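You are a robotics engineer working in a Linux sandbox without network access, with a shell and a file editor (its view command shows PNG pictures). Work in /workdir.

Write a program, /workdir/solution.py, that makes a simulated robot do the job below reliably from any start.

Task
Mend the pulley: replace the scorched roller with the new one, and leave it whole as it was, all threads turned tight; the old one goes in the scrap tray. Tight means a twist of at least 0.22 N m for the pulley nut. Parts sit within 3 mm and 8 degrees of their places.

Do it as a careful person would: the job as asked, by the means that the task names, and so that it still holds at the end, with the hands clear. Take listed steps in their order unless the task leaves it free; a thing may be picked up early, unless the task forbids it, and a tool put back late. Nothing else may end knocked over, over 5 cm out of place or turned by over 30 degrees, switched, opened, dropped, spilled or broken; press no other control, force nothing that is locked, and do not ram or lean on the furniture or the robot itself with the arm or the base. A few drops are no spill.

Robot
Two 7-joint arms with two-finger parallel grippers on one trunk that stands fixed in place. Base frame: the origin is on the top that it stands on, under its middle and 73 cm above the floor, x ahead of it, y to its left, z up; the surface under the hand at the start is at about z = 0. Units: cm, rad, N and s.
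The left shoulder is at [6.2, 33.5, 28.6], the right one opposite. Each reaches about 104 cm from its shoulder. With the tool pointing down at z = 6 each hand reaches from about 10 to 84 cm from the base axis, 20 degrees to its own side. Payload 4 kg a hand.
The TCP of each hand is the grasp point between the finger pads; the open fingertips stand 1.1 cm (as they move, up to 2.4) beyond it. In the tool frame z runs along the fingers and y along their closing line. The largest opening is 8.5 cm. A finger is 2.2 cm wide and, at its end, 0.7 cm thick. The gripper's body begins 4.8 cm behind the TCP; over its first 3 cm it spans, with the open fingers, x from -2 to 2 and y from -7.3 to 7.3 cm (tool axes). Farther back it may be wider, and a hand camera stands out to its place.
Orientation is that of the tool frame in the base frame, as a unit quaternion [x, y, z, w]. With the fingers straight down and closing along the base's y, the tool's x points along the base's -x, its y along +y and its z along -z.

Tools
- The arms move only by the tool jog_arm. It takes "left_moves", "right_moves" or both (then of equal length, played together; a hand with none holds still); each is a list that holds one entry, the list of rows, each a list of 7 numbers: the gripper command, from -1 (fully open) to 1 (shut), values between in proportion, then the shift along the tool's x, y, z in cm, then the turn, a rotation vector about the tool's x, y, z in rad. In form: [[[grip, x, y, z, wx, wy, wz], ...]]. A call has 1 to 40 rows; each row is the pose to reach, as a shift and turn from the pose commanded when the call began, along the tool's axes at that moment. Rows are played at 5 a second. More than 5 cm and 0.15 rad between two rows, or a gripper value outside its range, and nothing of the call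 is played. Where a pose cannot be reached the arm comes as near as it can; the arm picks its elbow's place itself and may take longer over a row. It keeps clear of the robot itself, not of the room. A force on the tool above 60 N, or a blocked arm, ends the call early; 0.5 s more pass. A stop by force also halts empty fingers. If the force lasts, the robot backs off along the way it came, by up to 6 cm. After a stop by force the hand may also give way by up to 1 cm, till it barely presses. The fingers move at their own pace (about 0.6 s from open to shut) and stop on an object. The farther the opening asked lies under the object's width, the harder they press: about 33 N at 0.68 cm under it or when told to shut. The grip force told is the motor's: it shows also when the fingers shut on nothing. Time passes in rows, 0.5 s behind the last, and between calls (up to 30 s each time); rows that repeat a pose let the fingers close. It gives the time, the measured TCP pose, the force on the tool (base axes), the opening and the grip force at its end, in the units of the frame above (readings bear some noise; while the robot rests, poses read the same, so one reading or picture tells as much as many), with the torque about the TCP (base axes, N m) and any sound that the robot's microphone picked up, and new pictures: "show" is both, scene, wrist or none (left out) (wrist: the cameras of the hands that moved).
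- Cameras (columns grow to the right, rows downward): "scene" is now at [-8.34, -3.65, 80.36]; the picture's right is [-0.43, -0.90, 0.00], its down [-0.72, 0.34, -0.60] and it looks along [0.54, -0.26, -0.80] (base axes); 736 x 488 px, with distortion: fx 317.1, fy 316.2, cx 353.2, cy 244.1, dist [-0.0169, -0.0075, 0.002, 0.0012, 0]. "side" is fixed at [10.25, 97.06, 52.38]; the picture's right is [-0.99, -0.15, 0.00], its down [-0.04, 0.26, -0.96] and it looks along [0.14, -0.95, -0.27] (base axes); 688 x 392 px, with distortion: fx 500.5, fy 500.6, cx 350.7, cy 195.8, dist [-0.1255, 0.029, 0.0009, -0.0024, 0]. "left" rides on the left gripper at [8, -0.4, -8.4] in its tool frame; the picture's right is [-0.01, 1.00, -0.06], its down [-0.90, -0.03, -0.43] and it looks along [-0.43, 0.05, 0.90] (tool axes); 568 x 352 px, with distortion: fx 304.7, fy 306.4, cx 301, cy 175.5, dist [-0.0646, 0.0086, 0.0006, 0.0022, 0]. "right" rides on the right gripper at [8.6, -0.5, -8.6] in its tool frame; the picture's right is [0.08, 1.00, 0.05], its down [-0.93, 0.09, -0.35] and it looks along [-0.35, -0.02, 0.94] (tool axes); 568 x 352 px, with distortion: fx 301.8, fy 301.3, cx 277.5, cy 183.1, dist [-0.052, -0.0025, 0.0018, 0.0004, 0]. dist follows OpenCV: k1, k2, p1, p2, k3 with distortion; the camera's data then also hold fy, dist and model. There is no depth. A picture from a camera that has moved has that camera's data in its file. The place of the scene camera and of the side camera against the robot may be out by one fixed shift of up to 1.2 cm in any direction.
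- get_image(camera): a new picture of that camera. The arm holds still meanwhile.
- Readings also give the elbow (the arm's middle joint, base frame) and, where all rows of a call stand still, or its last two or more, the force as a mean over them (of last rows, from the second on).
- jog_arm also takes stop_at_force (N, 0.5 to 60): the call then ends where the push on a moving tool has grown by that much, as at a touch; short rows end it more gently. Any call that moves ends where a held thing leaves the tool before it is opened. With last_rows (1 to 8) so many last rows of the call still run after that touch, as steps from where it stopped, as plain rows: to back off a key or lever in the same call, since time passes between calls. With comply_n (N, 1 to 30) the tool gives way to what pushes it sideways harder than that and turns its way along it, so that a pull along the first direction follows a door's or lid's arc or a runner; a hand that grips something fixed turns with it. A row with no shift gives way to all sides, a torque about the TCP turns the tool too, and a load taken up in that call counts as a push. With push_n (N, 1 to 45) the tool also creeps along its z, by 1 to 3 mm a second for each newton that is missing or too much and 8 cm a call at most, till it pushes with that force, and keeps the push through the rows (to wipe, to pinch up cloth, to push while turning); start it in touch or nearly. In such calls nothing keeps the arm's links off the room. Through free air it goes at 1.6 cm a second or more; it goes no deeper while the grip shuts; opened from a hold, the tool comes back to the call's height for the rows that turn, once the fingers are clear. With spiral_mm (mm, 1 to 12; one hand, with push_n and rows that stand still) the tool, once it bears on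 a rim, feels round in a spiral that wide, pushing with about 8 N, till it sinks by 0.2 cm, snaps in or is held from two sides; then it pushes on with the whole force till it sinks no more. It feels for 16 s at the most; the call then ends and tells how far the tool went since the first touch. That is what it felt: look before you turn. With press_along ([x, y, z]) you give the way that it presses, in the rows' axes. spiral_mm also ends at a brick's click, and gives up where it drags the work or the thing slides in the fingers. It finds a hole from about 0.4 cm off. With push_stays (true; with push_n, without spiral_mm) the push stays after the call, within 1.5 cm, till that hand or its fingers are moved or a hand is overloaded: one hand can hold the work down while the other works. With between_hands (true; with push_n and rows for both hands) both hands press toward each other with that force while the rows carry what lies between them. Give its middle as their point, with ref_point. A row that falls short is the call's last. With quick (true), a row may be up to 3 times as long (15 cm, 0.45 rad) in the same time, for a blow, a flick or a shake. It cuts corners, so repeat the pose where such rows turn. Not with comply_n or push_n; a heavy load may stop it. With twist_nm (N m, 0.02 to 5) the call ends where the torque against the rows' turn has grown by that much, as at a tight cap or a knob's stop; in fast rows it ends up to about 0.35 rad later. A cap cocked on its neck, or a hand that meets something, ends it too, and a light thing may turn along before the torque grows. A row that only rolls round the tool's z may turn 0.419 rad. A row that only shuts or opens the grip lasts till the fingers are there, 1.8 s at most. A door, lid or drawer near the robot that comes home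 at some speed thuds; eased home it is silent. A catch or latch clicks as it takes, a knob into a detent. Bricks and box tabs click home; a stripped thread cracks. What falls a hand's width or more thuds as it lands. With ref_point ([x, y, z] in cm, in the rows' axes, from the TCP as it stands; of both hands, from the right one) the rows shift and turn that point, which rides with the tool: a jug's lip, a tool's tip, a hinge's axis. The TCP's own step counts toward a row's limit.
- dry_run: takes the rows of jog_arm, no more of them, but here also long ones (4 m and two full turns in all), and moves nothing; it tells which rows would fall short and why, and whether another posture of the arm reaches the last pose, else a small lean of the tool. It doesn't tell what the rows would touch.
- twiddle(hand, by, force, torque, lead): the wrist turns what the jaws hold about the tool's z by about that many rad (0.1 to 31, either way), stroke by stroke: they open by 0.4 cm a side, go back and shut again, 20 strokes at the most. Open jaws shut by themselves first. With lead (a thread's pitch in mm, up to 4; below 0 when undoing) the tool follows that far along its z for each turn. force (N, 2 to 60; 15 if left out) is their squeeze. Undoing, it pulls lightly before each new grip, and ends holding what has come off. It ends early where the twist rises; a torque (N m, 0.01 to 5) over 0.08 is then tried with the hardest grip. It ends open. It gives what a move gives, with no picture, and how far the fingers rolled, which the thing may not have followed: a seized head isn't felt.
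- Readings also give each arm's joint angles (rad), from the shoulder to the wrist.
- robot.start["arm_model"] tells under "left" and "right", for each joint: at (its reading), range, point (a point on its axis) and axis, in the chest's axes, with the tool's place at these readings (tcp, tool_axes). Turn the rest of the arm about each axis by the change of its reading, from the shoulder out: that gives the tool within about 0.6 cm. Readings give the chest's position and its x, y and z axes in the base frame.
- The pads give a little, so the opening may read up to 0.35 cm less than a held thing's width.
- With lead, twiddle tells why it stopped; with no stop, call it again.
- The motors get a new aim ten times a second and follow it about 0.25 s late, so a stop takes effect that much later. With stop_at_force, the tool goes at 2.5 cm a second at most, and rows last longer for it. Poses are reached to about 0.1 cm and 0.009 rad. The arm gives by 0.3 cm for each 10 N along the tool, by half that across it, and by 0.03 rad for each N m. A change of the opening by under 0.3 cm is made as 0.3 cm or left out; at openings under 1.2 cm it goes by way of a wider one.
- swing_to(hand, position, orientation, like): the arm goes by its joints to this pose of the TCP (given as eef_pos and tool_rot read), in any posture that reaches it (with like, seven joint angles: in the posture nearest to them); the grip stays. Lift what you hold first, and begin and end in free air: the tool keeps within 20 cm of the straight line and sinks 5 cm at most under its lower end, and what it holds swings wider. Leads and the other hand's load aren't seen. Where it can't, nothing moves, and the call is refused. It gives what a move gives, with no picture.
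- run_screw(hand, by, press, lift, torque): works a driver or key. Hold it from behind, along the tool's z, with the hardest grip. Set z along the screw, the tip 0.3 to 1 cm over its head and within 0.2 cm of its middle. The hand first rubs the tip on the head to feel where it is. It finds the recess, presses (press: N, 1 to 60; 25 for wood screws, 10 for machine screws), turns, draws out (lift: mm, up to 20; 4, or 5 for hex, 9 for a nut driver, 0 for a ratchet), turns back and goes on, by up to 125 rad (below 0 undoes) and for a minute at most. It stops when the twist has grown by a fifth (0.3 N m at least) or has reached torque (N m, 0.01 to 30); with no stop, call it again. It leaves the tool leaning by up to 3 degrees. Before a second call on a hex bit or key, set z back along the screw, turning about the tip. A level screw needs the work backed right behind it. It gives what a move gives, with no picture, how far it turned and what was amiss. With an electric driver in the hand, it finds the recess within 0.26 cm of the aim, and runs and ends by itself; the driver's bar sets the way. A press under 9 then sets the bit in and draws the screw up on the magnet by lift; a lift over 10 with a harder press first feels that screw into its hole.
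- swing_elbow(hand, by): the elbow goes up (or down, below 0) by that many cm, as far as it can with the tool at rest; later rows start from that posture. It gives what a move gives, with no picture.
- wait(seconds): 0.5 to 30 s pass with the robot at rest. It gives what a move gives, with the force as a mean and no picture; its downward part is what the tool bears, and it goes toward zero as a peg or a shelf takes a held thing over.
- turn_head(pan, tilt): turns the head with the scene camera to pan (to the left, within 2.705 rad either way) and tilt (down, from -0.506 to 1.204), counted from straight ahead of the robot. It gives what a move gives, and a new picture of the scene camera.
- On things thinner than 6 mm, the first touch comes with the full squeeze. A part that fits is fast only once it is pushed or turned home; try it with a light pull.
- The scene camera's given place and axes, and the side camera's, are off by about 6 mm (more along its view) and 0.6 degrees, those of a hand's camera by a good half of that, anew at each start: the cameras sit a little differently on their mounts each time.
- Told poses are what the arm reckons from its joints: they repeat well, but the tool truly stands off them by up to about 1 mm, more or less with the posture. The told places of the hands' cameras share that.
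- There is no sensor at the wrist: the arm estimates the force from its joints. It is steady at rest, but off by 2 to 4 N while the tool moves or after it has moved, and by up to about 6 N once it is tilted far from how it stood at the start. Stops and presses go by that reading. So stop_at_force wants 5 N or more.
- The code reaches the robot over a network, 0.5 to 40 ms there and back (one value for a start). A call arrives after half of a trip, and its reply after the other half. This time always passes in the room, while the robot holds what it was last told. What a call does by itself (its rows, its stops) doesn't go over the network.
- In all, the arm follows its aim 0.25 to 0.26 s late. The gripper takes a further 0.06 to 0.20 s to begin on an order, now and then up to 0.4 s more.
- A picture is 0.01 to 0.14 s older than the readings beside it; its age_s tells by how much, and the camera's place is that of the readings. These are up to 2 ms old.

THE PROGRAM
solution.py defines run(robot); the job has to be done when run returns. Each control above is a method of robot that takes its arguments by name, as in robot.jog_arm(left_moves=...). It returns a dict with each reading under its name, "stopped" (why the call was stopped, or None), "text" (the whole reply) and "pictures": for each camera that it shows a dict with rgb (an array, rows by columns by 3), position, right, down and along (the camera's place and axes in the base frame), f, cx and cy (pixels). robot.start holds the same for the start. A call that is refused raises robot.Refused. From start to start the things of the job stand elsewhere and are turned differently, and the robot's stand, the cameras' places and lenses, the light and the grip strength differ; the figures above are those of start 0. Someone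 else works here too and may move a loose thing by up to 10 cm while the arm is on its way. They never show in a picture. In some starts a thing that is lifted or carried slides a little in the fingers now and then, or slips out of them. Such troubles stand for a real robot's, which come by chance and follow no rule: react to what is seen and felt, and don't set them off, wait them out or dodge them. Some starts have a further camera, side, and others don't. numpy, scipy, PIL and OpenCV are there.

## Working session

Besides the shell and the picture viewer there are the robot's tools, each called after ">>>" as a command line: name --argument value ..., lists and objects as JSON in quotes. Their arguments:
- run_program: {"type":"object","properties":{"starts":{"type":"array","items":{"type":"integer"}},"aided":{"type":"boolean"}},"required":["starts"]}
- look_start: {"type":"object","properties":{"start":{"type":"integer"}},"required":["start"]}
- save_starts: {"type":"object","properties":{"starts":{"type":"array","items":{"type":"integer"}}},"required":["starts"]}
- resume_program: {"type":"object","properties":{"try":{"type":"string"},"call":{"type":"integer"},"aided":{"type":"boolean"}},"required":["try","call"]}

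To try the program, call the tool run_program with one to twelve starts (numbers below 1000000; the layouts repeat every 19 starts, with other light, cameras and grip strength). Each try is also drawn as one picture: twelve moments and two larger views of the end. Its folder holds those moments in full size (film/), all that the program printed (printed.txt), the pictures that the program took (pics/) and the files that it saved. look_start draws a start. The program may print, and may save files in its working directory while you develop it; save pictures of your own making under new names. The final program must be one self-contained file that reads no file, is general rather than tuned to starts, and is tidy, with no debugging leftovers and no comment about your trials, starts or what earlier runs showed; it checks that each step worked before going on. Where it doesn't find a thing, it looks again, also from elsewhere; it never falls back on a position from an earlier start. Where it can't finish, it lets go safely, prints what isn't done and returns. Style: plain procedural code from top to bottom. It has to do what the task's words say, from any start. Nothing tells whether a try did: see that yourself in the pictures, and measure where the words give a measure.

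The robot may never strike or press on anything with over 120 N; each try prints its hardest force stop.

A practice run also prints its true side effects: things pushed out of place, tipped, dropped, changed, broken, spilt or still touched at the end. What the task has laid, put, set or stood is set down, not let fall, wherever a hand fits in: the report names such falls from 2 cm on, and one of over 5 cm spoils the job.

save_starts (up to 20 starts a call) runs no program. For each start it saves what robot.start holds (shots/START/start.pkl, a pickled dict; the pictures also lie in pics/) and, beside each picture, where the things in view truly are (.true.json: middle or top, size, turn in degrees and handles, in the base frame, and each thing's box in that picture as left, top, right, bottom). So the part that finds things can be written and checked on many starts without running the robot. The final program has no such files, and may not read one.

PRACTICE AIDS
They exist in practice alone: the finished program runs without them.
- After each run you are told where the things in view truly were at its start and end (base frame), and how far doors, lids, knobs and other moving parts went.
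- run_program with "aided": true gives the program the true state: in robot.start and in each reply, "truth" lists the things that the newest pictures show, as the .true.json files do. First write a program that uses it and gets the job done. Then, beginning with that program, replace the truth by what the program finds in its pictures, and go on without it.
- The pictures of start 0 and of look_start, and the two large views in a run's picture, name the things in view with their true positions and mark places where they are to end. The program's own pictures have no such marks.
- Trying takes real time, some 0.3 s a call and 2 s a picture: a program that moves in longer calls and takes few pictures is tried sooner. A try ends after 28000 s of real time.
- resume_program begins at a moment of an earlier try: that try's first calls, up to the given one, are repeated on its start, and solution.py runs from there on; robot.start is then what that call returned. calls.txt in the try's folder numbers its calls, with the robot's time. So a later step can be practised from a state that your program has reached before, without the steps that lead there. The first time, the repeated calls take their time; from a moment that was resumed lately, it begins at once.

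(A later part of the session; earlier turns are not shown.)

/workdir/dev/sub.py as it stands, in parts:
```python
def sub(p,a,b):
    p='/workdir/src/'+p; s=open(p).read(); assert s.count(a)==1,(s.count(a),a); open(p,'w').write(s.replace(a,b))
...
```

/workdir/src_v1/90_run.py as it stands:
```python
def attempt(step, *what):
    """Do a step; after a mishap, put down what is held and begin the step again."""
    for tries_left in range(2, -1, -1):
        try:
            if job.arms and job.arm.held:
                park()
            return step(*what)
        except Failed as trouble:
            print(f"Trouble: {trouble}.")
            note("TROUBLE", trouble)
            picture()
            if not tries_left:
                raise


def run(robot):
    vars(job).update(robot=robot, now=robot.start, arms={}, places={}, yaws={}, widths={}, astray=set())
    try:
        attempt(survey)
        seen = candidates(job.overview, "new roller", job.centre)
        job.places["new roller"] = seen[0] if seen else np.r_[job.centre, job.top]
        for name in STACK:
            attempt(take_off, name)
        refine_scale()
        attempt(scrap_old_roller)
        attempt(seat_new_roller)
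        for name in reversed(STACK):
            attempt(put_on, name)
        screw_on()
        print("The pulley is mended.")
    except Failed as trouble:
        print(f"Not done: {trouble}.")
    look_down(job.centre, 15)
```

```bash
cd /workdir && cat src/60_steps.py src/90_run.py; cat dev/trace.py dev/resume.py
```

```text
# ---------------------------------------------------------------- handling

def grip(name, narrowest, widest=None, squeeze=SQUEEZE):
    """Close the fingers; they have to stop at the thing's width."""
    width = jaws(narrowest * job.scale - np.clip(0.68 * squeeze / job.arm.strength, 0.28, 0.8))
    if reading("grasp_force") < 8 or not narrowest * job.scale - 0.25 < width < (widest or narrowest) * job.scale + 0.22:
        jaws(max(width, narrowest * job.scale) + 0.45)
        raise Failed(f"the fingers did not close on the {name}")
    job.arm.held, job.arm.held_width, job.arm.held_lean = name, width, job.arm.goal[4]


def let_go(width):
    job.arm.held = None
    jaws(width)


def grip_part(name, squeeze=SQUEEZE):
    part = STACK[name]
    grip(name, part.width, part.width * 1.155 if name == "nut" else None, squeeze)
    if name != "nut":
        job.widths[name] = job.arm.held_width


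def open_for(name):
    return STACK[name].width * job.scale + (1.4 if name == "nut" else 1.1)


def drawn_back(width):
    """How much the fingertips draw back as the fingers open."""
    return 5.7 - np.sqrt(5.7 ** 2 - ((width - 1.25) / 2) ** 2)


def seat_height(name):
    """The fingertips' height when they hold a part that has slid down the shaft as far as it goes."""
    return job.top - ((LEAD_IN if name == "nut" else STACK[name].depth) - STACK[name].hold) * job.scale


def reach_down(pose):
    """Go down to a pose where nothing should be in the way."""
    for _ in range(3):
        move(pose, step=0.5, touch=10)
        if measured()[2] < pose[2] + 0.2:
            return
    raise Failed("something is in the fingers' way")


def lower_held(lowest):
    """Lower the held thing till it rests, and let go."""
    name = job.arm.held
    height = feel_down(lowest, step=0.25)
    if height is None:
        raise Failed(f"there is nothing to set the {name} on")
    move(at_height(height + 0.03), free=False)
    job.places[name], job.yaws[name] = job.arm.goal[:3].copy(), job.arm.goal[3]
    job.astray.discard(name)
    let_go(job.arm.held_width + 1.1)


def set_down(pose):
    travel(pose + [0, 0, 1.5, 0, 0])
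    lower_held(pose[2] - 2.0)


def pinch_pose(places, yaw, lean=0.0):
    """The pose that has the fingertips, or with a lean their lower corners, at a place."""
    shift = np.r_[-np.clip(2.5 * lean, -0.5, 0.5) * unit(yaw), FINGER_WIDTH / 2 * abs(np.sin(lean))]
    return level(level(places + shift, yaw), lean)


def park(tilt=0.0):
    """Set the held thing down where it can be pinched from two sides: at its parking place, or any free one."""
    name, points = job.arm.held, job.bench.points[::8, ::8]
    places = [job.parking[name]] if name in job.parking else points[room_for(name, points) > 3.5]
    hold = job.scale * (STACK[name].hold if name in STACK else ROLLER_RADIUS - tilt / 2)
    places, choices = np.array([np.r_[place[:2], floor_at(place) + hold] for place in places]), []
    for yaw in ANY_YAW:
        poses, upright = pinch_pose(places, yaw, job.arm.held_lean + tilt), pinch_pose(places, yaw)
        costs = np.minimum(pinch_crowding(upright, -1), pinch_crowding(upright, 1)) + 0.02 * apart(places, job.centre)
        best = np.argmin(costs + crowding(poses))
        choices.append((poses[best], 2 * costs[best]))
    set_down(best_pose(*zip(*choices)))


def straddle(name, pose):
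    """Put the open fingers round a part that lies on something, at the height for holding it."""
    part = STACK[name]
    travel(pose + [0, 0, part.height + 0.5, 0, 0], width=open_for(name))
    touched = feel_down(pose[2] - 1.7, step=0.3)
    if touched is None:
        raise Failed(f"there is nothing where the {name} was seen")
    touched += drawn_back(open_for(name)) - drawn_back(part.width * job.scale)
    floor = np.clip(pose[2], touched - 0.3, touched)
    move(at_height(touched + 0.15 if name == "plate" else floor + part.hold * job.scale - 0.03), free=False)


def bring_back(name, place):
    """Take a part that has got elsewhere to its parking place; the hand leans if it has to."""
    poses = [pinch_pose(place, yaw, lean) for yaw in ANY_YAW for lean in (0.0, -0.2, 0.2, -0.4, 0.4)]
    fingers = [place[:2] + np.outer([-0.6, 0.6], open_for(name) * unit(pose[3] + TURN / 4)) for pose in poses]
    tightness = np.maximum(1.5 - room_for(name, np.array(fingers)), 0).sum(1)
    straddle(name, best_pose(poses, 3 * tightness + [5 * abs(pose[4]) for pose in poses]))
    grip_part(name)
    park()


def take_centred(name):
    """Pick a part up with its bore on the tool's axis: one pinch centres it, a second one crosswise holds it.

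    Gives the hand's pose for putting it over the shaft."""
    for _ in range(3):
        place, spin = locate_part(name)
        if name not in job.astray and apart(place, job.places[name]) < 1.5:
            break
        bring_back(name, place)
    else:
        raise Failed(f"the {name} does not stay where it is put")
    yaw = job.yaws[name]
    straddle(name, best_pose([pinch_pose(place, yaw + side * TURN / 4) for side in (-1, 1)],
                             [2 * pinch_crowding(pinch_pose(place, yaw), side) for side in (-1, 1)]))
    height = job.arm.goal[2]
    grip_part(name)
    first = measured()
    let_go(open_for(name))
    move(at_height(height + 0.3), [*place[:2], height + 0.3, yaw], [*place[:2], height, yaw])
    grip_part(name)
    off_axis = (first - measured())[:2] @ unit(yaw)
    yaw = work_yaw()
    if name == "plate":
        yaw += wrap(measured()[3] + job.spin - spin - yaw, TURN / 3)
    return np.r_[job.centre - off_axis * unit(yaw), job.top + STACK[name].hold + 0.9, yaw, 0.0]


def grip_on_shaft(name):
    travel([*job.centre, job.top + 0.8, work_yaw()], width=open_for(name))
    reach_down(at_height(seat_height(name)))
    return grip_part(name)


def fell_on_shaft(name):
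    """Whether a part that slipped from the fingers is on the shaft; if so, it is held."""
    if name not in job.astray:
        return False
    try:
        grip_on_shaft(name)
    except Failed:
        return False
    job.astray.discard(name)
    del job.places[name]
    return True


# ---------------------------------------------------------------- the nut

def feel_centre():
    """Closed on the nut, the hand is drawn to the shaft's axis along the closing line."""
    pose = measured()
    closing = unit(pose[3] + TURN / 4)
    job.centre = job.centre + closing * (closing @ (pose[:2] - job.centre))


def grip_nut(height, yaw, squeeze=SQUEEZE):
    """Take hold of the nut on its thread, where it does not count as carried."""
    move([*job.centre, height, yaw])
    grip_part("nut", squeeze)
    job.arm.held = None
    feel_centre()


def nut_lifts():
    """Try the gripped nut with a light pull."""
    before = measured()[2]
    move(at_height(before + 0.35), hold=1, free=False)
    lifted = measured()[2] > before + 0.22
    move(at_height(before), free=False)
    return lifted


def nut_gap():
    """How far the nut's top stands over its place, by touch."""
    move([*job.centre, job.top + 1.2, job.arm.goal[3]])
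    jaws(1.5 * job.scale)
    height = feel_down(job.top - 1.0)
    move(at_height(job.top + 1.2))
    jaws(open_for("nut"))
    if height is None:
        raise Failed("the nut is not on the shaft")
    note("nut gap", height - job.top + (STACK["nut"].depth - STACK["nut"].height) * job.scale)
    return height - job.top + (STACK["nut"].depth - STACK["nut"].height) * job.scale


def pulley_turn():
    """How far the whole pulley has turned on the board, as seen past the fingers."""
    shot, turns = picture(), np.arange(-0.6, 0.6, 0.01)
    contrasts = [notch_contrasts(shot, np.r_[job.centre, job.spin + turn, job.scale], floor_at(job.centre))
                 for turn in turns]
    scores = (np.maximum(contrasts, 0) ** 2).sum(1)
    note("turn", turns[scores.argmax()], scores.max())
    return turns[scores.argmax()] if scores.max() > 0.1 else 0.0


def loosen():
    """The first stroke: press down so that the pulley stays put, and harder if it goes along all the same."""
    last = job.arm.goal[3] + STROKE
    for press in (0.5, 0.6, 0.6):
        move(at_height(job.arm.goal[2] - press), free=False)
        for _ in range(4):
            roll(job.arm.goal[3] + 0.3)
            turn = pulley_turn()
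            if turn > 0.1:
                roll(job.arm.goal[3] - turn)
                break
        else:
            move(at_height(measured()[2]), free=False)
            roll(last, 0.07)
            return
    raise Failed("the pulley turns along with its nut")


def unscrew():
    """Turn the nut stroke by stroke till a light pull lifts it."""
    first = bearing(job.centre) + np.pi - STROKE / 2
    for squeeze in (SQUEEZE, 3 * SQUEEZE):
        travel([*job.centre, job.top + 0.8, first], width=open_for("nut"))
        height = job.top - 0.82 * job.scale
        flange = feel_down(height, step=0.4)
        height = height if flange is None else flange + 0.2
        for stroke in range(12):
            grip_nut(min(height + stroke * FEED, seat_height("nut") - FEED), first, squeeze)
            if stroke:
                roll(first + STROKE, FEED)
            else:
                loosen()
            feel_centre()
            if nut_lifts():
                job.arm.held = "nut"
                note("strokes", stroke + 1)
                return
            let_go(open_for("nut"))
            roll(first)
    raise Failed("the nut does not come off")


def tighten_stroke():
    """Turn in small steps; gives the twist at which the nut has stopped, or None.

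    It has when its corners force the jaws apart, which takes the grip's whole twist, or when the
    twist felt is far beyond that reading's noise, or when the pulley begins to go along."""
    flats = STACK["nut"].width * job.scale
    narrowest, twists = reading("opening"), [0.0] * 5
    for _ in range(24):
        roll(job.arm.goal[3] - STROKE / 24, -FEED / 24)
        twists.append(reading("ft_torque")[2])
        narrowest, twist = min(narrowest, reading("opening")), twists[-1] - np.median(twists)
        if reading("opening") > narrowest + 0.11 and narrowest < flats + 0.14:
            return max(twist, reading("grasp_force") * flats / np.sqrt(3) / 100)
        if twist > 2.4 * TIGHT or (twist > 1.3 * TIGHT and pulley_turn() < -0.08):
            return twist
    return None


def start_nut():
    """Turn the nut, with a light press, till its thread holds it."""
    first = bearing(job.centre) + np.pi + STROKE / 2
    travel([*job.centre, job.top + 1.2, first], width=open_for("nut"))
    for stroke in range(6):
        grip_nut(seat_height("nut") - 0.05 * stroke, first)
        move(at_height(measured()[2] - 0.15), free=False)
        roll(first - STROKE, -FEED)
        caught = not nut_lifts()
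        let_go(open_for("nut"))
        roll(first)
        if caught:
            note("caught", stroke + 1)
            return
    raise Failed("the nut does not take its thread")


def tighten_nut():
    """Run the nut down till it is near its seat, then go on gently, pressing the pulley to the board."""
    first = bearing(job.centre) + np.pi + STROKE / 2
    gap, twist = nut_gap(), None
    job.spin += pulley_turn()
    for _ in range(16):
        grip_nut(job.top + max(gap, 0) - 0.95 * job.scale, first, 1.3 * SQUEEZE)
        if gap > 3 * FEED:
            roll(first - STROKE, -FEED)
        else:
            move(at_height(measured()[2] - 0.5), free=False)
            twist = tighten_stroke()
            move(at_height(measured()[2]), free=False)
            job.arm.aim_samples = 0
        feel_centre()
        let_go(open_for("nut"))
        if twist is not None:
            break
        gap -= FEED
        roll(first)
    note("tight", twist, gap)
    if twist is None or twist < TIGHT:
        raise Failed("the nut does not get tight")
    if abs(nut_gap()) > 0.25:
        raise Failed("the nut is not down on its seat")
    print(f"The nut is tightened with about {twist:.2f} N m.")


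# ---------------------------------------------------------------- the steps of the job

def take_off(name):
    if name in job.places and not fell_on_shaft(name):
        bring_back(name, locate_part(name)[0])
        return
    if name == "plate" and not job.arm.held:
        contrast, fit = fit_plate(look_down(job.centre), job.centre, floor_at(job.centre), 2, [job.scale])
        note("plate", contrast, fit, job.centre, np.degrees(job.spin), np.degrees(fit[2]))
        if contrast > 0.28:
            job.spin += wrap(fit[2] - job.spin, TURN / 3)
    if not job.arm.held:
        unscrew() if name == "nut" else grip_on_shaft(name)
    move(at_height(job.top + 2.5), step=1.0, free=False)
    picture()  # DEV
    park()


def put_on(name):
    seat = seat_height(name)
    if not fell_on_shaft(name):
        pose = take_centred(name)
        picture()  # DEV
        travel(pose)
        picture()  # DEV
        height = feel_down(seat - 0.6, step=0.25)
        if height is not None and height > job.top + (STACK[name].hold - 0.4) * job.scale:
            move(at_height(height + 0.05), free=False)
            jog(np.zeros((3, 6)), push_n=6, spiral_mm=4)
            forget_aim()
            height = feel_down(seat - 0.6)
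        if name == "plate":
            for turn in (0.03, -0.03, 0.06, -0.06, 0.1, -0.1):
                if height is not None and seat + 0.35 < height < seat + 2:
                    move(at_height(height + 0.2), [*job.arm.goal[:2], height + 0.2, pose[3] + turn], free=False)
                    height = feel_down(seat - 0.6)
        note("seated", name, None if height is None else height - seat)
        if height is None or height > seat + 0.35:
            raise Failed(f"the {name} does not go onto its seat")
        move(at_height(height + 0.02), free=False)
        del job.places[name]
    let_go(open_for(name))


def seat_pose():
    place, outward = seat_places()[job.seat] + [0, 0, 0.08], job.spin + job.seat * TURN / 6
    return best_pose([np.r_[place, outward + turn, 0.0] for turn in (0, np.pi)])


def take_roller(name):
    """Pick a loose roller up by its ends; first lay it down if it stands, or move it if it is hemmed in."""
    for _ in range(4):
        roller = locate_roller(name)
        ends, across = roller_grips(roller)
        by_ends = bool(ends) and crowding(ends).min() < crowding(across).min() + 25
        pose, width = (best_pose(ends), ROLLER_LENGTH) if by_ends else (best_pose(across), 2 * ROLLER_RADIUS)
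        go_near(backed_off(pose, 3), width=width * job.scale + 1)
        reach_down(pose)
        grip(name, width)
        if by_ends or name == "old roller":
            return
        park(tilt=1.4 if roller.stands else 0.0)
    raise Failed(f"the {name} cannot be taken by its ends")


def scrap_old_roller():
    good = good_rollers()
    if good.sum() != 5:
        raise Failed("five good rollers are not to be seen")
    job.seat = int(good.argmin())
    try:
        pose = seat_pose()
        travel(pose + [0, 0, 2.5, 0, 0], width=SEAT_OPENING * job.scale + 0.2)
        reach_down(pose)
        grip("old roller", ROLLER_LENGTH)
    except Failed:
        if "old roller" not in job.places:
            raise
        take_roller("old roller")
    locate_tray()
    place = job.tray.mean(0)
    set_down(best_pose([np.r_[place, floor_at(place) + radius_of("old roller"), yaw, lean]
                        for yaw in ANY_YAW for lean in (0.0, 0.4)]))
    if not old_roller_in_tray():
        job.astray.add("old roller")
        raise Failed("the old roller is not in the tray")


def seat_new_roller():
    if "new roller" in job.astray and good_rollers().all():
        return
    take_roller("new roller")
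    pose = seat_pose()
    travel(pose + [0, 0, 2.5, 0, 0])
    height = feel_down(pose[2] - 0.6, step=0.25)
    note("roller seated", None if height is None else height - pose[2])
    if height is None or height > pose[2] + 0.6:
        raise Failed("the new roller does not go into its seat")
    move(at_height(height + 0.08), free=False)
    let_go(SEAT_OPENING * job.scale + 0.1)
    job.places["new roller"] = pose[:3]
    job.astray.add("new roller")
    if not good_rollers().all():
        raise Failed("the new roller is not in its seat")
    job.astray.discard("new roller")


def free_hand(in_place):
    """Put what is carried down, at its parking place or else right below; let go of what is only gripped."""
    if job.arm.held and in_place:
        lower_held(job.board - BOARD_THICKNESS - 1)
    elif job.arm.held:
        park()
    elif reading("grasp_force") > 8 and reading("opening") > 0.5:
        jaws(reading("opening") + 0.6)


def attempt(purpose, step, *what):
    """Do a step; after a mishap, free the hand and begin the step again."""
    for count in range(4):
        try:
            free_hand(in_place=count > 1 and step is rest_arm)
            return step(*what)
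        except (Failed, job.robot.Refused) as trouble:
            print(f"Trouble while trying to {purpose}: {trouble}.")
            note("TROUBLE", purpose, trouble)
            picture()  # DEV
    raise Failed(purpose)


def run(robot):
    vars(job).update(robot=robot, now=robot.start, arms={}, places={}, yaws={}, widths={}, astray=set(), seat=None)
    use_arm("left")
    try:
        attempt("find the pulley", survey)
        for name in STACK:
            attempt(f"take the {name} off", take_off, name)
        refine_scale()
        attempt("scrap the old roller", scrap_old_roller)
        attempt("seat the new roller", seat_new_roller)
        for name in reversed(STACK):
            attempt(f"put the {name} on", put_on, name)
        attempt("start the nut", start_nut)
        attempt("tighten the nut", tighten_nut)
        print("The pulley is mended.")
    except Failed as purpose:
        print(f"The pulley is not mended. Not done: {purpose}, and all that follows.")
    try:
        attempt("take the hand away", rest_arm)
    except Failed as purpose:
        print(f"Not done: {purpose}.")




# ---- dev tracing
import pickle as _pk, sys as _sys, time as _time
_N=[0]; _T={}
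def _who():
    f=_sys._getframe(2); n=[]
    while f and len(n)<3:
        if f.f_code.co_name not in('move','run','<lambda>','_run','_jog2','<module>','_run_code','_run_module_as_main','run_path','_run_module_code'): n.append(f.f_code.co_name)
        f=f.f_back
    return '<'.join(n)
class _Spy:
    def __init__(s,r): s._r=r; s.start=r.start; s.Refused=r.Refused; s.log=open('trace.txt','w'); s.n=0
    def __getattr__(s,name):
        f=getattr(s._r,name)
        def g(**kw):
            s.n+=1
            r=f(**kw); who=_who()
            if name=='get_image':
                d=dict(r['pictures'][kw['camera']]); d.update(truth=r.get('truth'),who=who,pose=measured(),fix=job.arm.camera_fix if kw['camera']==job.arm.name else np.zeros(6),held=job.arm.held,
                    state={k:v for k,v in vars(job).items() if k not in('robot','now','bench','overview')})
                fn='p%03d_%s.pkl'%(s.n,'_'.join(who.split('<')[1:])); _pk.dump(d,open(fn,'wb'))
                print(s.n,'PIC',fn,file=s.log)
                for t in r.get('truth') or []:
                    if 'centre' not in t or 'tilt' not in t or t['name'] in('pulley leaflet','pulley board'): continue
                    nm=t['name']
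                    if nm=='roller':
                        if 4<t['centre'][2]<7.6: continue
                    v=(t['centre'],t['yaw'],t['tilt']); o=_T.get(nm)
                    if o is None or np.abs(np.subtract(o[0],v[0])).max()>0.15 or abs(o[1]-v[1])>2 or abs(o[2]-v[2])>2:
                        _T[nm]=v; print('      TRUE',nm,*v,file=s.log)
            elif name=='dry_run':
                if 'short' in r['text']: print(s.n,'DRY',who,r['text'][r['text'].find('('):][:170],file=s.log)
            else:
                h=job.arm.name; old=job.now; job.now=r; m=measured(); job.now=old
                ex=[l for l in r['text'].split('\n') if not l.startswith(('time','left_','right_','chest','head','left joints','right joints','stopped','stops so far'))]
                print(s.n,r['time'],h[0],who.replace('jog<',''),'[%.2f %.2f %.2f] %.1f'%(*m[:3],np.degrees(m[3])),'F',*r[h+'_wrist_force'],'T',r[h+'_ft_torque'][2],'w',r[h+'_opening'],round(r[h+'_grasp_force']),'q%.1f %.1f %.1f e%.0f'%(*r[h+'_joint angles'][2::2],r[h+'_elbow'][2]),(r['stopped'] or '').split('): ')[-1][:50],' / '.join(ex)[:200],file=s.log)
            s.log.flush()
            return r
        return g
def _fmt(x):
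    if isinstance(x,SimpleNamespace): return _fmt(list(vars(x).values()))
    if isinstance(x,(list,tuple,np.ndarray)): return '['+' '.join(map(_fmt,x))+']'
    return '%.2f'%x if isinstance(x,(float,np.floating)) else str(x)
def note(*a):
    print('   #',job.robot.n,*map(_fmt,a),file=job.robot.log)
_run=run
def run(robot):
    t=_time.time()
    try: _run(_Spy(robot))
    finally: _pk.dump({k:v for k,v in vars(job).items() if k not in('robot','now')},open('job.pkl','wb'))
    print('real %.0f s, cpu %.0f'%(_time.time()-t,_time.process_time()))

def shoulder(hand=None): return np.array([6.2,33.5 if (hand or job.arm.name)=='left' else -33.5])
def restore(robot,folder,pic=None,held=None,width=None):
    import pickle,glob
    vars(job).update(pickle.load(open('/workdir/runs/'+folder+'/job.pkl','rb')))
    if pic: vars(job).update(pickle.load(open(glob.glob('/workdir/runs/%s/p%03d*'%(folder,pic))[0],'rb'))['state'])
    job.robot,job.now=robot,robot.start; forget_aim()
    job.arm.held=held; job.arm.held_width=reading('opening'); job.arm.width=0 if held else reading('opening')
```

```bash
cd /workdir && cat > final.sh <<'E'
#!/bin/bash
cd /workdir; cat src/*.py | grep -vE '^\s*note\(|# DEV$' | python -c "
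import sys,re
t=sys.stdin.read().rstrip()+'\n'
print(re.sub(r'\n{4,}','\n\n\n',t),end='')" > solution.py; python dev/lint.py solution.py; wc -l solution.py
E
chmod +x final.sh && ./final.sh; cat dev/lint.py dev/lib.py dev/t8.py dev/sum.sh tv.sh dev/show.py dev/sub.py; ls runs | tail -15
```

```text
unused: []
1392 solution.py
import ast,builtins,sys,symtable
src=open(sys.argv[1]).read(); top=symtable.symtable(src,'s','exec')
G={s.get_name() for s in top.get_symbols() if s.is_assigned() or s.is_imported() or s.is_namespace()}; used=set()
def walk(t):
    for s in t.get_symbols():
        if s.is_global() and s.is_referenced():
            used.add(s.get_name())
            if s.get_name() not in G and not hasattr(builtins,s.get_name()): print('UNDEFINED',s.get_name(),'in',t.get_name())

    for c in t.get_children(): walk(c)
walk(top); print('unused:',sorted(G-used-{'run'}))
import glob,pickle,sys
for f in sorted(glob.glob('/workdir/src/*.py')): exec(compile(open(f).read(),f,'exec'))
sys.path.insert(0,'/workdir/dev')
from truth import truth
def load(f): return pickle.load(open(f,'rb'))
def startof(f): return int(f.split('_start')[1].split('/')[0])
def tr(s):
    t=truth(s); k=(t['sliding sheave']['size'][0]+t['sliding sheave']['size'][2])/26.1
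    return t,k
def save(name,ims,cols):
    ims=[np.clip(i*255,0,255).astype(np.uint8) if i.dtype!=np.uint8 else i for i in ims]
    ims=[np.dstack([i]*3) if i.ndim==2 else i for i in ims]
    H=max(i.shape[0] for i in ims);W=max(i.shape[1] for i in ims)
    ims=[cv2.copyMakeBorder(np.ascontiguousarray(i),0,H-i.shape[0],0,W-i.shape[1],0) for i in ims]
    while len(ims)%cols: ims.append(ims[0]*0)
    cv2.imwrite(name,np.vstack([np.hstack(ims[i:i+cols]) for i in range(0,len(ims),cols)])[...,::-1])
np.set_printoptions(suppress=True,linewidth=200)
job.arm=SimpleNamespace(name='left')
def shoulder(hand=None): return np.array([6.2,33.5 if (hand or job.arm.name)=='left' else -33.5])
def st(f):
    import os
    vars(job).update(load(os.path.dirname(f)+'/job.pkl')); s=load(f); vars(job).update(s['state']); return s
exec(open('dev/lib.py').read())
ims=[];out=[]
def slant(shot,place,n):
    angles=np.arange(0,TURN,TURN/144); radii=np.linspace(1.15,1.6,10)*job.scale
    im=np.log(colours(shot,level(place[:2]+radii[:,None,None]*unit(angles),place[2]+0.85*job.scale))+0.08)
    w=np.einsum('rac,a->rc',im,np.exp(-1j*n*angles))/144
    z=(w[3:]*w[:-3].conj()).sum()
    return np.abs(w).max(),np.angle(z)
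for f in sorted(glob.glob('runs/03*/p*locate_part*')):
    s=st(f)
    t=next((x for x in s['truth'] or [] if x['name']=='starter dog'),None)
    if not t or 'dog' not in job.places or apart(t['centre'],s['position'])>4: continue
    sc,p=fit_ring(s,'dog',np.r_[t['centre'][:2],floor_at(t['centre'])],2)[0]
    n=max(range(6,20),key=lambda n:slant(s,p,n)[0])
    out.append('%d:%d n%d %.2f %.2f'%(startof(f),t['tilt'],n,*slant(s,p,12)))
    ims.append(colours(s,grid(p,p[2]+.9,2,0.05)))
print(' | '.join(out)); save('v/a.png',ims[:42],14)
#!/bin/bash
# compact per-run notes
for d in /workdir/runs/$1_start*; do echo -n "${d##*_start}: "; grep "#" $d/trace.txt | grep -E "strokes|seated|caught|gap|tight|turns|TROUBLE" | sed -E 's/ *# ([0-9]*) TROUBLE.*/!\1/; s/ *# [0-9]* //; s/seated (.)[a-z]* /\1/; s/roller seated /r/; s/nut gap/g/' | tr '\n' ' '; echo "swings $(grep -c ' swing' $d/trace.txt)"; done
#!/bin/bash
# tv.sh run from to : compact trace between call numbers
awk -v a=$2 -v b=$3 '/^[0-9]/{n=$1} n>=a&&n<=b' /workdir/runs/$1*/trace.txt | sed -E 's/ q-?[0-9.]+ -?[0-9.]+ -?[0-9.]+ e[0-9]+//; s/the force on the tool changed.*/TOUCH/; s/^([0-9]+) [0-9.]+ [lr] /\1 /; s/ T -?[0-9.]+//' | cut -c1-140
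exec(open('/workdir/dev/lib.py').read())
ims=[]
for a in sys.argv[2:]:
    r,ns=a.split(':')
    for n in ns.split(','):
        im=load(glob.glob('/workdir/runs/%s/p%03d*'%(r,int(n)))[0])['rgb'].copy(); cv2.putText(im,r+':'+n,(4,14),0,0.5,(255,255,255),1); ims.append(im)
save('/workdir/v/a.png',ims,int(sys.argv[1]))
def sub(p,a,b):
    p='/workdir/src/'+p; s=open(p).read(); assert s.count(a)==1,(s.count(a),a); open(p,'w').write(s.replace(a,b))
def subdef(p,name,b):
    import re
    p='/workdir/src/'+p; s=open(p).read(); m=re.search(r'^def '+name+r'\(.*?(?=^\n\n(?:def |# ---)|\Z)',s,re.S|re.M); assert m,name
    tail=s[m.end():] or '\n\n'
    open(p,'w').write(s[:m.start()]+(b.strip('\n')+'\n'+tail if b else tail[2:]))
032_start72
032_start74
032_start75
033_start59
033_start61
033_start64
033_start80
033_start81
033_start82
033_start84
033_start85
033_start86
033_start88
033_start93
033_start99
```

>>> run_program --starts '[100,101,102,103,104,105,106,107,108,109]'

```text
start 100: the program ran to its end; ended at 214 s after 151 calls; force stops 0; side effects: none; picture: runs/034_start100/film.png
truly, at the start (base frame, cm): roller middle [35.7, -10.7, 6.0], turned -78.0 degrees; roller middle [28.5, -24.2, 1.6], turned 101.0 degrees; roller middle [32.3, -9.6, 6.0], turned -138.0 degrees; ramp plate middle [34.9, -7.2, 8.0], turned -78.0 degrees; starter dog middle [35.0, -7.2, 10.3], turned -78.0 degrees; bronze spacer middle [35.0, -7.2, 9.3], turned -78.0 degrees; thrust washer middle [35.0, -7.2, 11.0], turned -78.0 degrees; pulley nut middle [35.0, -7.2, 11.8], turned -78.0 degrees; scrap tray top [38.9, -22.5, 1.0], turned 117.0 degrees; welding rod box middle [35.4, -45.1, 8.1], turned 179.0 degrees; pulley leaflet middle [59.4, -8.5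, 12.5], turned -95.0 degrees; scrap tray middle [38.9, -22.5, 1.7], turned 117.0 degrees; sliding sheave middle [35.0, -7.2, 6.7], turned -78.0 degrees; pulley board middle [33.5, -7.5, 0.1], turned -96.0 degrees; heat paint can middle [62.2, 24.7, 9.6], turned 46.0 degrees
truly, at the end (base frame, cm): roller middle [35.7, -10.7, 6.0], turned -78.0 degrees; roller middle [28.5, -24.3, 1.6], turned 101.0 degrees; roller middle [32.3, -9.7, 6.0], turned -138.0 degrees; ramp plate middle [34.9, -7.3, 8.0], turned -78.0 degrees; starter dog middle [34.9, -7.3, 10.3], turned -78.0 degrees; bronze spacer middle [34.9, -7.3, 9.3], turned -78.0 degrees; thrust washer middle [34.9, -7.3, 11.0], turned -77.0 degrees; pulley nut middle [38.0, 16.6, 0.0], turned 100.0 degrees; scrap tray top [38.9, -22.6, 1.0], turned 117.0 degrees; welding rod box middle [35.4, -45.1, 8.1], turned 179.0 degrees
Trouble while trying to take the nut off: the nut slipped out of the fingers.
Trouble while trying to take the nut off: the fingers did not close on the nut.
Trouble while trying to take the nut off: the fingers did not close on the nut.
Trouble while trying to take the nut off: the fingers did not close on the nut.
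The pulley is not mended. Not done: take the nut off, and all that follows.

start 101: the program ran to its end; ended at 579 s after 455 calls; force stops 0; side effects: none; picture: runs/034_start101/film.png
truly, at the start (base frame, cm): roller middle [22.6, -8.2, 6.3], turned -114.0 degrees; roller middle [26.2, -7.8, 6.3], turned -54.0 degrees; roller middle [32.7, -14.2, 2.0], turned 5.0 degrees; ramp plate middle [24.0, -4.9, 8.3], turned -114.0 degrees; starter dog middle [24.1, -4.9, 10.5], turned -114.0 degrees; bronze spacer middle [24.1, -4.9, 9.6], turned -114.0 degrees; thrust washer middle [24.1, -4.9, 11.2], turned -114.0 degrees; pulley nut middle [24.1, -4.9, 12.0], turned -114.0 degrees; scrap tray top [23.1, -26.1, 1.4], turned 140.0 degrees; degreaser spray middle [36.0, -52.7, 13.2], turned -45.0 degrees; pulley leaflet middle [47.9, -10.2, 12.2], turned -101.0 degrees; scrap tray middle [23.1, -26.1, 2.1], turned 140.0 degrees; sliding sheave middle [24.1, -4.9, 7.0], turned -114.0 degrees; pulley board middle [23.3, -4.1, 0.5], turned -102.0 degrees
truly, at the end (base frame, cm): roller middle [22.7, -8.5, 6.3], turned -114.0 degrees; roller middle [26.3, -8.1, 6.3], turned -54.0 degrees; roller middle [27.7, -4.8, 6.3], turned -174.0 degrees; ramp plate middle [24.2, -5.1, 8.3], turned -114.0 degrees; starter dog middle [24.2, -5.2, 10.5], turned -114.0 degrees; bronze spacer middle [24.2, -5.2, 9.6], turned -114.0 degrees; thrust washer middle [24.3, -5.1, 11.2], turned -115.0 degrees; pulley nut middle [24.2, -5.1, 12.0], turned 108.0 degrees; scorched roller middle [23.1, -26.1, 2.4], turned 105.0 degrees; scrap tray top [23.2, -26.2, 1.4], turned 140.0 degrees; degreaser spray middle [36.0, -52.7, 13.2], turned -45.0 degrees
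Trouble while trying to seat the new roller: the fingers did not close on the new roller.
The nut is tightened with about 0.55 N m.
The pulley is mended.

start 102: the program ran to its end; ended at 603 s after 447 calls; force stops 0; side effects: none; picture: runs/034_start102/film.png
truly, at the start (base frame, cm): roller middle [30.6, -16.4, 1.4], turned -25.0 degrees; roller middle [34.4, 2.9, 5.6], turned 84.0 degrees; roller middle [31.2, 1.5, 5.6], turned 144.0 degrees; ramp plate middle [34.0, -0.6, 7.5], turned -96.0 degrees; starter dog middle [34.0, -0.6, 9.7], turned -96.0 degrees; bronze spacer middle [34.0, -0.6, 8.8], turned -96.0 degrees; thrust washer middle [34.0, -0.6, 10.4], turned -96.0 degrees; pulley nut middle [34.0, -0.6, 11.2], turned 50.0 degrees; scrap tray top [38.9, -19.6, 0.8], turned -18.0 degrees; degreaser spray middle [32.1, -44.9, 12.8], turned -158.0 degrees; scrap tray middle [38.9, -19.6, 1.6], turned -18.0 degrees; sliding sheave middle [34.0, -0.6, 6.2], turned -96.0 degrees; pulley leaflet middle [59.3, -4.7, 11.6], turned -89.0 degrees; pulley board middle [33.4, -2.4, 0.0], turned -91.0 degrees
truly, at the end (base frame, cm): roller middle [36.9, -2.6, 5.6], turned -36.0 degrees; roller middle [34.6, 2.9, 5.6], turned 84.0 degrees; roller middle [31.4, 1.4, 5.6], turned 144.0 degrees; ramp plate middle [34.1, -0.6, 7.5], turned -97.0 degrees; starter dog middle [34.2, -0.6, 9.7], turned -97.0 degrees; bronze spacer middle [34.2, -0.6, 8.8], turned -98.0 degrees; thrust washer middle [34.2, -0.6, 10.4], turned -99.0 degrees; pulley nut middle [34.2, -0.6, 11.2], turned 112.0 degrees; scorched roller middle [38.8, -19.7, 1.8], turned -45.0 degrees; scrap tray top [38.9, -19.6, 0.8], turned -18.0 degrees; degreaser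 spray middle [32.1, -44.9, 12.8], turned -158.0 degrees; yellow t-shirt middle [35.6, 46.1, 2.8], its own corners (two of the hem, then the upper outer ends) [[27.6, 46.7, -0.6], [35.2, 48.3, -0.6], [37.1, 36.2, -0.6], [29.7, 53.5, -0.4]], the middle of its top edge [44.8, 40.6, -0.6], 17% lying open
The nut is tightened with about 0.65 N m.
The pulley is mended.

start 103: the program ran to its end; ended at 653 s after 495 calls; force stops 0; side effects: none; picture: runs/034_start103/film.png
truly, at the start (base frame, cm): roller middle [23.5, 2.3, 6.2], turned 73.0 degrees; roller middle [15.6, -12.7, 1.6], turned -86.0 degrees; ramp plate middle [22.3, -1.2, 8.3], turned -107.0 degrees; starter dog middle [22.4, -1.3, 10.6], turned -107.0 degrees; bronze spacer middle [22.4, -1.3, 9.6], turned -107.0 degrees; thrust washer middle [22.4, -1.3, 11.3], turned -107.0 degrees; pulley nut middle [22.4, -1.3, 12.4], turned -115.0 degrees; scorched roller middle [19.9, 1.4, 6.2], turned 133.0 degrees; scrap tray top [25.2, -20.7, 0.9], turned 49.0 degrees; degreaser spray middle [36.6, -42.9, 12.8], turned 61.0 degrees; pulley leaflet middle [47.3, -1.8, 12.2], turned -95.0 degrees; scrap tray middle [25.2, -20.7, 1.7], turned 49.0 degrees; fork oil bottle middle [46.5, 37.5, 10.2], turned 97.0 degrees; sliding sheave middle [22.4, -1.3, 6.9], turned -107.0 degrees
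truly, at the end (base frame, cm): roller middle [23.4, 2.1, 6.2], turned 73.0 degrees; roller middle [19.8, 1.3, 6.2], turned -47.0 degrees; ramp plate middle [22.2, -1.5, 8.3], turned -107.0 degrees; starter dog middle [22.2, -1.4, 10.6], turned -23.0 degrees; bronze spacer middle [22.2, -1.5, 9.6], turned -108.0 degrees; thrust washer middle [22.2, -1.4, 11.3], turned -109.0 degrees; pulley nut middle [22.3, -1.5, 12.2], turned -122.0 degrees; scorched roller middle [25.2, -20.8, 2.0], turned 135.0 degrees; scrap tray top [25.2, -20.8, 0.9], turned 49.0 degrees; degreaser spray middle [36.6, -42.9, 12.8], turned 61.0 degrees; yellow t-shirt middle [27.2, 48.7, 2.8], its own corners (two of the hem, then the upper outer ends) [[19.2, 49.9, -0.5], [27.0, 51.0, -0.6], [28.0, 38.7, -0.6], [21.9, 56.5, -0.4]], the middle of its top edge [35.9, 42.6, -0.6], 17% lying open
Trouble while trying to put the dog on: the dog slipped out of the fingers.
The nut is tightened with about 0.76 N m.
The pulley is mended.

start 104: the program ran to its end; ended at 588 s after 438 calls; force stops 0; side effects: none; picture: runs/034_start104/film.png
truly, at the start (base frame, cm): roller middle [30.8, -9.0, 2.1], turned -32.0 degrees; roller middle [36.2, 7.4, 6.3], turned 76.0 degrees; roller middle [32.8, 6.5, 6.3], turned 136.0 degrees; ramp plate middle [35.3, 4.1, 8.3], turned -104.0 degrees; starter dog middle [35.3, 4.1, 10.5], turned -104.0 degrees; bronze spacer middle [35.3, 4.1, 9.5], turned -104.0 degrees; thrust washer middle [35.3, 4.1, 11.2], turned -104.0 degrees; pulley nut middle [35.3, 4.1, 12.1], turned -136.0 degrees; scrap tray top [38.9, -15.0, 1.5], turned 67.0 degrees; scrap tray middle [38.9, -15.0, 2.2], turned 67.0 degrees; pulley leaflet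 middle [60.0, -3.5, 12.3], turned -98.0 degrees; sliding sheave middle [35.3, 4.1, 7.0], turned -104.0 degrees; pulley board middle [34.7, 2.5, 0.6], turned -100.0 degrees; degreaser spray middle [30.5, -40.0, 13.4], turned 13.0 degrees; yellow t-shirt middle [44.7, 50.0, 3.4], its own corners (two of the hem, then the upper outer ends) [[36.9, 51.9, 0.1], [44.7, 52.3, 0.0], [44.6, 40.0, 0.0], [40.1, 58.3, 0.2]], the middle of its top edge [52.8, 43.2, 0.1], 17% lying open
truly, at the end (base frame, cm): roller middle [37.8, 1.6, 6.3], turned -44.0 degrees; roller middle [36.3, 7.4, 6.3], turned 76.0 degrees; roller middle [32.9, 6.5, 6.3], turned 136.0 degrees; ramp plate middle [35.4, 4.1, 8.3], turned -105.0 degrees; starter dog middle [35.4, 4.0, 10.5], turned -105.0 degrees; bronze spacer middle [35.4, 4.0, 9.5], turned -105.0 degrees; thrust washer middle [35.5, 4.0, 11.1], turned -106.0 degrees; pulley nut middle [35.4, 4.1, 12.0], turned 128.0 degrees; scorched roller middle [38.9, -15.1, 2.4], turned -60.0 degrees; scrap tray top [38.9, -15.0, 1.5], turned 67.0 degrees; degreaser spray middle [30.5, -40.0, 13.4], turned 13.0 degrees
Trouble while trying to put the dog on: the dog does not go onto its seat.
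The nut is tightened with about 0.34 N m.
The pulley is mended.

start 105: the program ran to its end; ended at 521 s after 383 calls; force stops 0; side effects: none; picture: runs/034_start105/film.png
truly, at the start (base frame, cm): roller middle [29.1, -3.5, 6.7], turned -86.0 degrees; roller middle [27.1, -14.4, 1.9], turned 21.0 degrees; roller middle [25.6, -1.8, 6.7], turned -146.0 degrees; ramp plate middle [28.8, 0.4, 8.8], turned -86.0 degrees; starter dog middle [28.8, 0.4, 11.3], turned -86.0 degrees; bronze spacer middle [28.8, 0.4, 10.2], turned -86.0 degrees; thrust washer middle [28.8, 0.4, 12.0], turned -86.0 degrees; pulley nut middle [28.8, 0.4, 13.1], turned 104.0 degrees; scrap tray top [36.7, -18.6, 1.2], turned -88.0 degrees; pulley leaflet middle [52.9, 5.3, 12.4], turned -81.0 degrees; sliding sheave middle [28.8, 0.4, 7.4], turned -86.0 degrees; pulley board middle [27.4, 1.3, 0.4], turned -81.0 degrees; scrap tray middle [36.7, -18.6, 2.0], turned -88.0 degrees; workshop manual middle [45.8, 41.4, 12.2], turned -155.0 degrees
truly, at the end (base frame, cm): roller middle [29.2, -3.6, 6.7], turned -86.0 degrees; roller middle [25.4, 2.0, 6.7], turned -26.0 degrees; roller middle [25.6, -1.9, 6.7], turned -146.0 degrees; ramp plate middle [28.9, 0.4, 8.8], turned -85.0 degrees; starter dog middle [28.9, 0.3, 11.3], turned -91.0 degrees; bronze spacer middle [28.9, 0.3, 10.2], turned -84.0 degrees; thrust washer middle [28.8, 0.3, 12.0], turned -86.0 degrees; pulley nut middle [28.9, 0.4, 12.9], turned 156.0 degrees; scorched roller middle [36.5, -18.4, 2.3], turned 150.0 degrees; scrap tray top [36.8, -18.6, 1.2], turned -88.0 degrees; workshop manual middle [45.8, 41.4, 12.2], turned -155.0 degrees; yellow t-shirt middle [21.2, 49.5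, 3.2], its own corners (two of the hem, then the upper outer ends) [[13.2, 48.7, -0.2], [20.4, 51.7, -0.2], [24.4, 40.0, -0.2], [14.1, 55.8, 0.0]], the middle of its top edge [31.2, 45.7, -0.2], 17% lying open
The nut is tightened with about 0.55 N m.
The pulley is mended.

start 106: the program ran to its end; ended at 634 s after 466 calls; force stops 0; side effects: none; picture: runs/034_start106/film.png
truly, at the start (base frame, cm): roller middle [27.5, -15.6, 1.8], turned 167.0 degrees; roller middle [35.1, 5.6, 6.4], turned 79.0 degrees; roller middle [31.6, 4.3, 6.4], turned 139.0 degrees; ramp plate middle [34.3, 1.9, 8.5], turned -101.0 degrees; starter dog middle [34.3, 1.9, 10.8], turned -101.0 degrees; bronze spacer middle [34.3, 1.9, 9.8], turned -101.0 degrees; thrust washer middle [34.3, 1.9, 11.5], turned -101.0 degrees; pulley nut middle [34.3, 1.9, 12.4], turned -101.0 degrees; scrap tray top [35.2, -14.3, 1.2], turned 94.0 degrees; brake cleaner can middle [35.0, -32.1, 9.9], turned -17.0 degrees; pulley leaflet middle [57.3, -6.2, 12.4], turned -106.0 degrees; scrap tray middle [35.2, -14.3, 1.9], turned 94.0 degrees; sliding sheave middle [34.3, 1.9, 7.1], turned -101.0 degrees; pulley board middle [33.9, 2.5, 0.4], turned -104.0 degrees
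truly, at the end (base frame, cm): roller middle [37.1, -0.6, 6.4], turned 139.0 degrees; roller middle [35.1, 5.4, 6.4], turned 79.0 degrees; roller middle [31.6, 4.3, 6.4], turned 139.0 degrees; ramp plate middle [34.3, 1.8, 8.5], turned -101.0 degrees; starter dog middle [34.4, 1.8, 10.8], turned -101.0 degrees; bronze spacer middle [34.4, 1.8, 9.8], turned -102.0 degrees; thrust washer middle [34.4, 1.9, 11.5], turned -19.0 degrees; pulley nut middle [34.4, 1.8, 12.4], turned 57.0 degrees; scorched roller middle [35.3, -14.4, 2.2], turned -75.0 degrees; scrap tray top [35.2, -14.3, 1.2], turned 94.0 degrees
Trouble while trying to take the washer off: the washer slipped out of the fingers.
The nut is tightened with about 0.64 N m.
The pulley is mended.

start 107: the program ran to its end; ended at 590 s after 446 calls; force stops 0; side effects: none; picture: runs/034_start107/film.png
truly, at the start (base frame, cm): roller middle [27.2, -2.3, 6.4], turned -80.0 degrees; roller middle [36.1, -6.8, 2.0], turned -170.0 degrees; roller middle [23.8, -1.1, 6.4], turned -140.0 degrees; ramp plate middle [26.6, 1.3, 8.5], turned -80.0 degrees; starter dog middle [26.6, 1.3, 10.8], turned -80.0 degrees; bronze spacer middle [26.6, 1.3, 9.8], turned -80.0 degrees; thrust washer middle [26.6, 1.3, 11.5], turned -80.0 degrees; pulley nut middle [26.6, 1.3, 12.5], turned 112.0 degrees; scrap tray top [36.8, -19.0, 1.3], turned -129.0 degrees; pulley leaflet middle [53.0, 4.6, 12.2], turned -81.0 degrees; workshop manual middle [34.4, -46.7, 12.3], turned 109.0 degrees; scrap tray middle [36.8, -19.0, 2.1], turned -129.0 degrees; sliding sheave middle [26.6, 1.3, 7.1], turned -80.0 degrees; pulley board middle [26.6, 1.3, 0.5], turned -80.0 degrees
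truly, at the end (base frame, cm): roller middle [27.5, -2.3, 6.5], turned -80.0 degrees; roller middle [23.4, 2.6, 6.5], turned -20.0 degrees; roller middle [24.0, -1.1, 6.5], turned -140.0 degrees; ramp plate middle [26.8, 1.3, 8.5], turned -80.0 degrees; starter dog middle [26.9, 1.3, 10.8], turned -79.0 degrees; bronze spacer middle [26.9, 1.2, 9.8], turned -81.0 degrees; thrust washer middle [26.8, 1.4, 11.5], turned -82.0 degrees; pulley nut middle [26.8, 1.3, 12.3], turned -164.0 degrees; scorched roller middle [36.9, -19.2, 2.4], turned 165.0 degrees; scrap tray top [36.8, -19.1, 1.3], turned -129.0 degrees; workshop manual middle [34.4, -46.7, 12.3], turned 109.0 degrees; yellow t-shirt middle [19.6, 49.3, 3.4], its own corners (two of the hem, then the upper outer ends) [[11.6, 48.4, 0.0], [18.8, 51.5, 0.0], [23.0, 39.9, -0.1], [12.4, 55.5, 0.1]], the middle of its top edge [29.6, 45.7, 0.0], 17% lying open
The nut is tightened with about 0.53 N m.
The pulley is mended.

start 108: the program ran to its end; ended at 609 s after 455 calls; force stops 0; side effects: none; picture: runs/034_start108/film.png
truly, at the start (base frame, cm): roller middle [34.9, 9.6, 6.3], turned -79.0 degrees; roller middle [32.4, -2.0, 1.8], turned 15.0 degrees; roller middle [31.4, 10.8, 6.3], turned -139.0 degrees; ramp plate middle [34.2, 13.2, 8.4], turned -79.0 degrees; starter dog middle [34.2, 13.2, 10.7], turned -79.0 degrees; bronze spacer middle [34.2, 13.2, 9.7], turned -79.0 degrees; thrust washer middle [34.2, 13.2, 11.4], turned -79.0 degrees; pulley nut middle [34.2, 13.2, 12.5], turned -49.0 degrees; scrap tray top [41.6, -2.0, 1.1], turned 156.0 degrees; welding rod box middle [40.6, -22.5, 8.3], turned 89.0 degrees; scrap tray middle [41.6, -2.0, 1.9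], turned 156.0 degrees; pulley leaflet middle [59.1, 14.5, 12.3], turned -83.0 degrees; sliding sheave middle [34.2, 13.2, 7.0], turned -79.0 degrees; pulley board middle [33.3, 12.7, 0.3], turned -83.0 degrees
truly, at the end (base frame, cm): roller middle [35.0, 9.4, 6.3], turned -79.0 degrees; roller middle [30.8, 14.2, 6.3], turned -20.0 degrees; roller middle [31.5, 10.6, 6.3], turned -139.0 degrees; ramp plate middle [34.2, 13.0, 8.4], turned -80.0 degrees; starter dog middle [34.2, 13.0, 10.7], turned -81.0 degrees; bronze spacer middle [34.2, 13.0, 9.7], turned -81.0 degrees; thrust washer middle [34.2, 12.9, 11.4], turned -81.0 degrees; pulley nut middle [34.3, 13.0, 12.3], turned -139.0 degrees; scorched roller middle [41.6, -2.1, 2.2], turned 120.0 degrees; scrap tray top [41.7, -2.1, 1.1], turned 156.0 degrees; yellow t-shirt middle [28.4, 61.0, 3.1], its own corners (two of the hem, then the upper outer ends) [[20.4, 60.4, -0.3], [27.6, 63.2, -0.3], [31.3, 51.4, -0.3], [21.5, 67.4, -0.1]], the middle of its top edge [38.2, 56.9, -0.3], 17% lying open
The nut is tightened with about 0.69 N m.
The pulley is mended.

start 109: the program ran to its end; ended at 636 s after 488 calls; force stops 0; side effects: none; picture: runs/034_start109/film.png
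truly, at the start (base frame, cm): roller middle [37.8, 15.2, 6.5], turned 88.0 degrees; roller middle [34.6, 13.5, 6.5], turned 148.0 degrees; roller middle [28.7, -8.3, 2.0], turned -175.0 degrees; ramp plate middle [37.5, 11.5, 8.5], turned -92.0 degrees; starter dog middle [37.6, 11.5, 10.8], turned -92.0 degrees; bronze spacer middle [37.6, 11.5, 9.8], turned -92.0 degrees; thrust washer middle [37.6, 11.5, 11.5], turned -92.0 degrees; pulley nut middle [37.6, 11.5, 12.4], turned -92.0 degrees; scrap tray top [42.5, -3.3, 1.4], turned 85.0 degrees; scrap tray middle [42.5, -3.3, 2.2], turned 85.0 degrees; yellow t-shirt middle [43.2, 61.3, 3.4], its own corners (two of the hem, then the upper outer ends) [[35.2, 62.5, 0.0], [42.9, 63.6, 0.0], [44.0, 51.3, -0.1], [37.8, 69.1, 0.1]], the middle of its top edge [51.9, 55.2, 0.0], 17% lying open; sliding sheave middle [37.6, 11.5, 7.2], turned -92.0 degrees; pulley leaflet middle [62.5, 8.1, 12.7], turned -97.0 degrees; fork oil bottle middle [41.1, -31.3, 10.7], turned -168.0 degrees; pulley board middle [37.5, 13.1, 0.6], turned -95.0 degrees; welding rod box middle [57.2, -25.2, 8.6], turned -136.0 degrees
truly, at the end (base frame, cm): roller middle [37.9, 15.1, 6.5], turned 88.0 degrees; roller middle [34.7, 13.3, 6.5], turned 148.0 degrees; roller middle [34.5, 9.7, 6.5], turned -152.0 degrees; ramp plate middle [37.7, 11.4, 8.5], turned -93.0 degrees; starter dog middle [37.8, 11.4, 10.8], turned -92.0 degrees; bronze spacer middle [37.8, 11.4, 9.8], turned -92.0 degrees; thrust washer middle [37.8, 11.3, 11.5], turned -93.0 degrees; pulley nut middle [37.7, 11.4, 12.4], turned -1.0 degrees; scorched roller middle [42.4, -3.3, 2.4], turned -90.0 degrees; scrap tray top [42.5, -3.4, 1.4], turned 85.0 degrees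; engine oil bottle middle [15.7, 57.2, 16.7], turned -97.0 degrees; yellow t-shirt middle [43.2, 61.3, 3.4], its own corners (two of the hem, then the upper outer ends) [[35.2, 62.5, 0.0], [42.9, 63.6, 0.0], [44.0, 51.3, -0.1], [37.8, 69.1, 0.1]], the middle of its top edge [51.9, 55.2, 0.0], 17% lying open
Trouble while trying to put the nut on: the nut slipped out of the fingers.
The nut is tightened with about 0.71 N m.
The pulley is mended.
```

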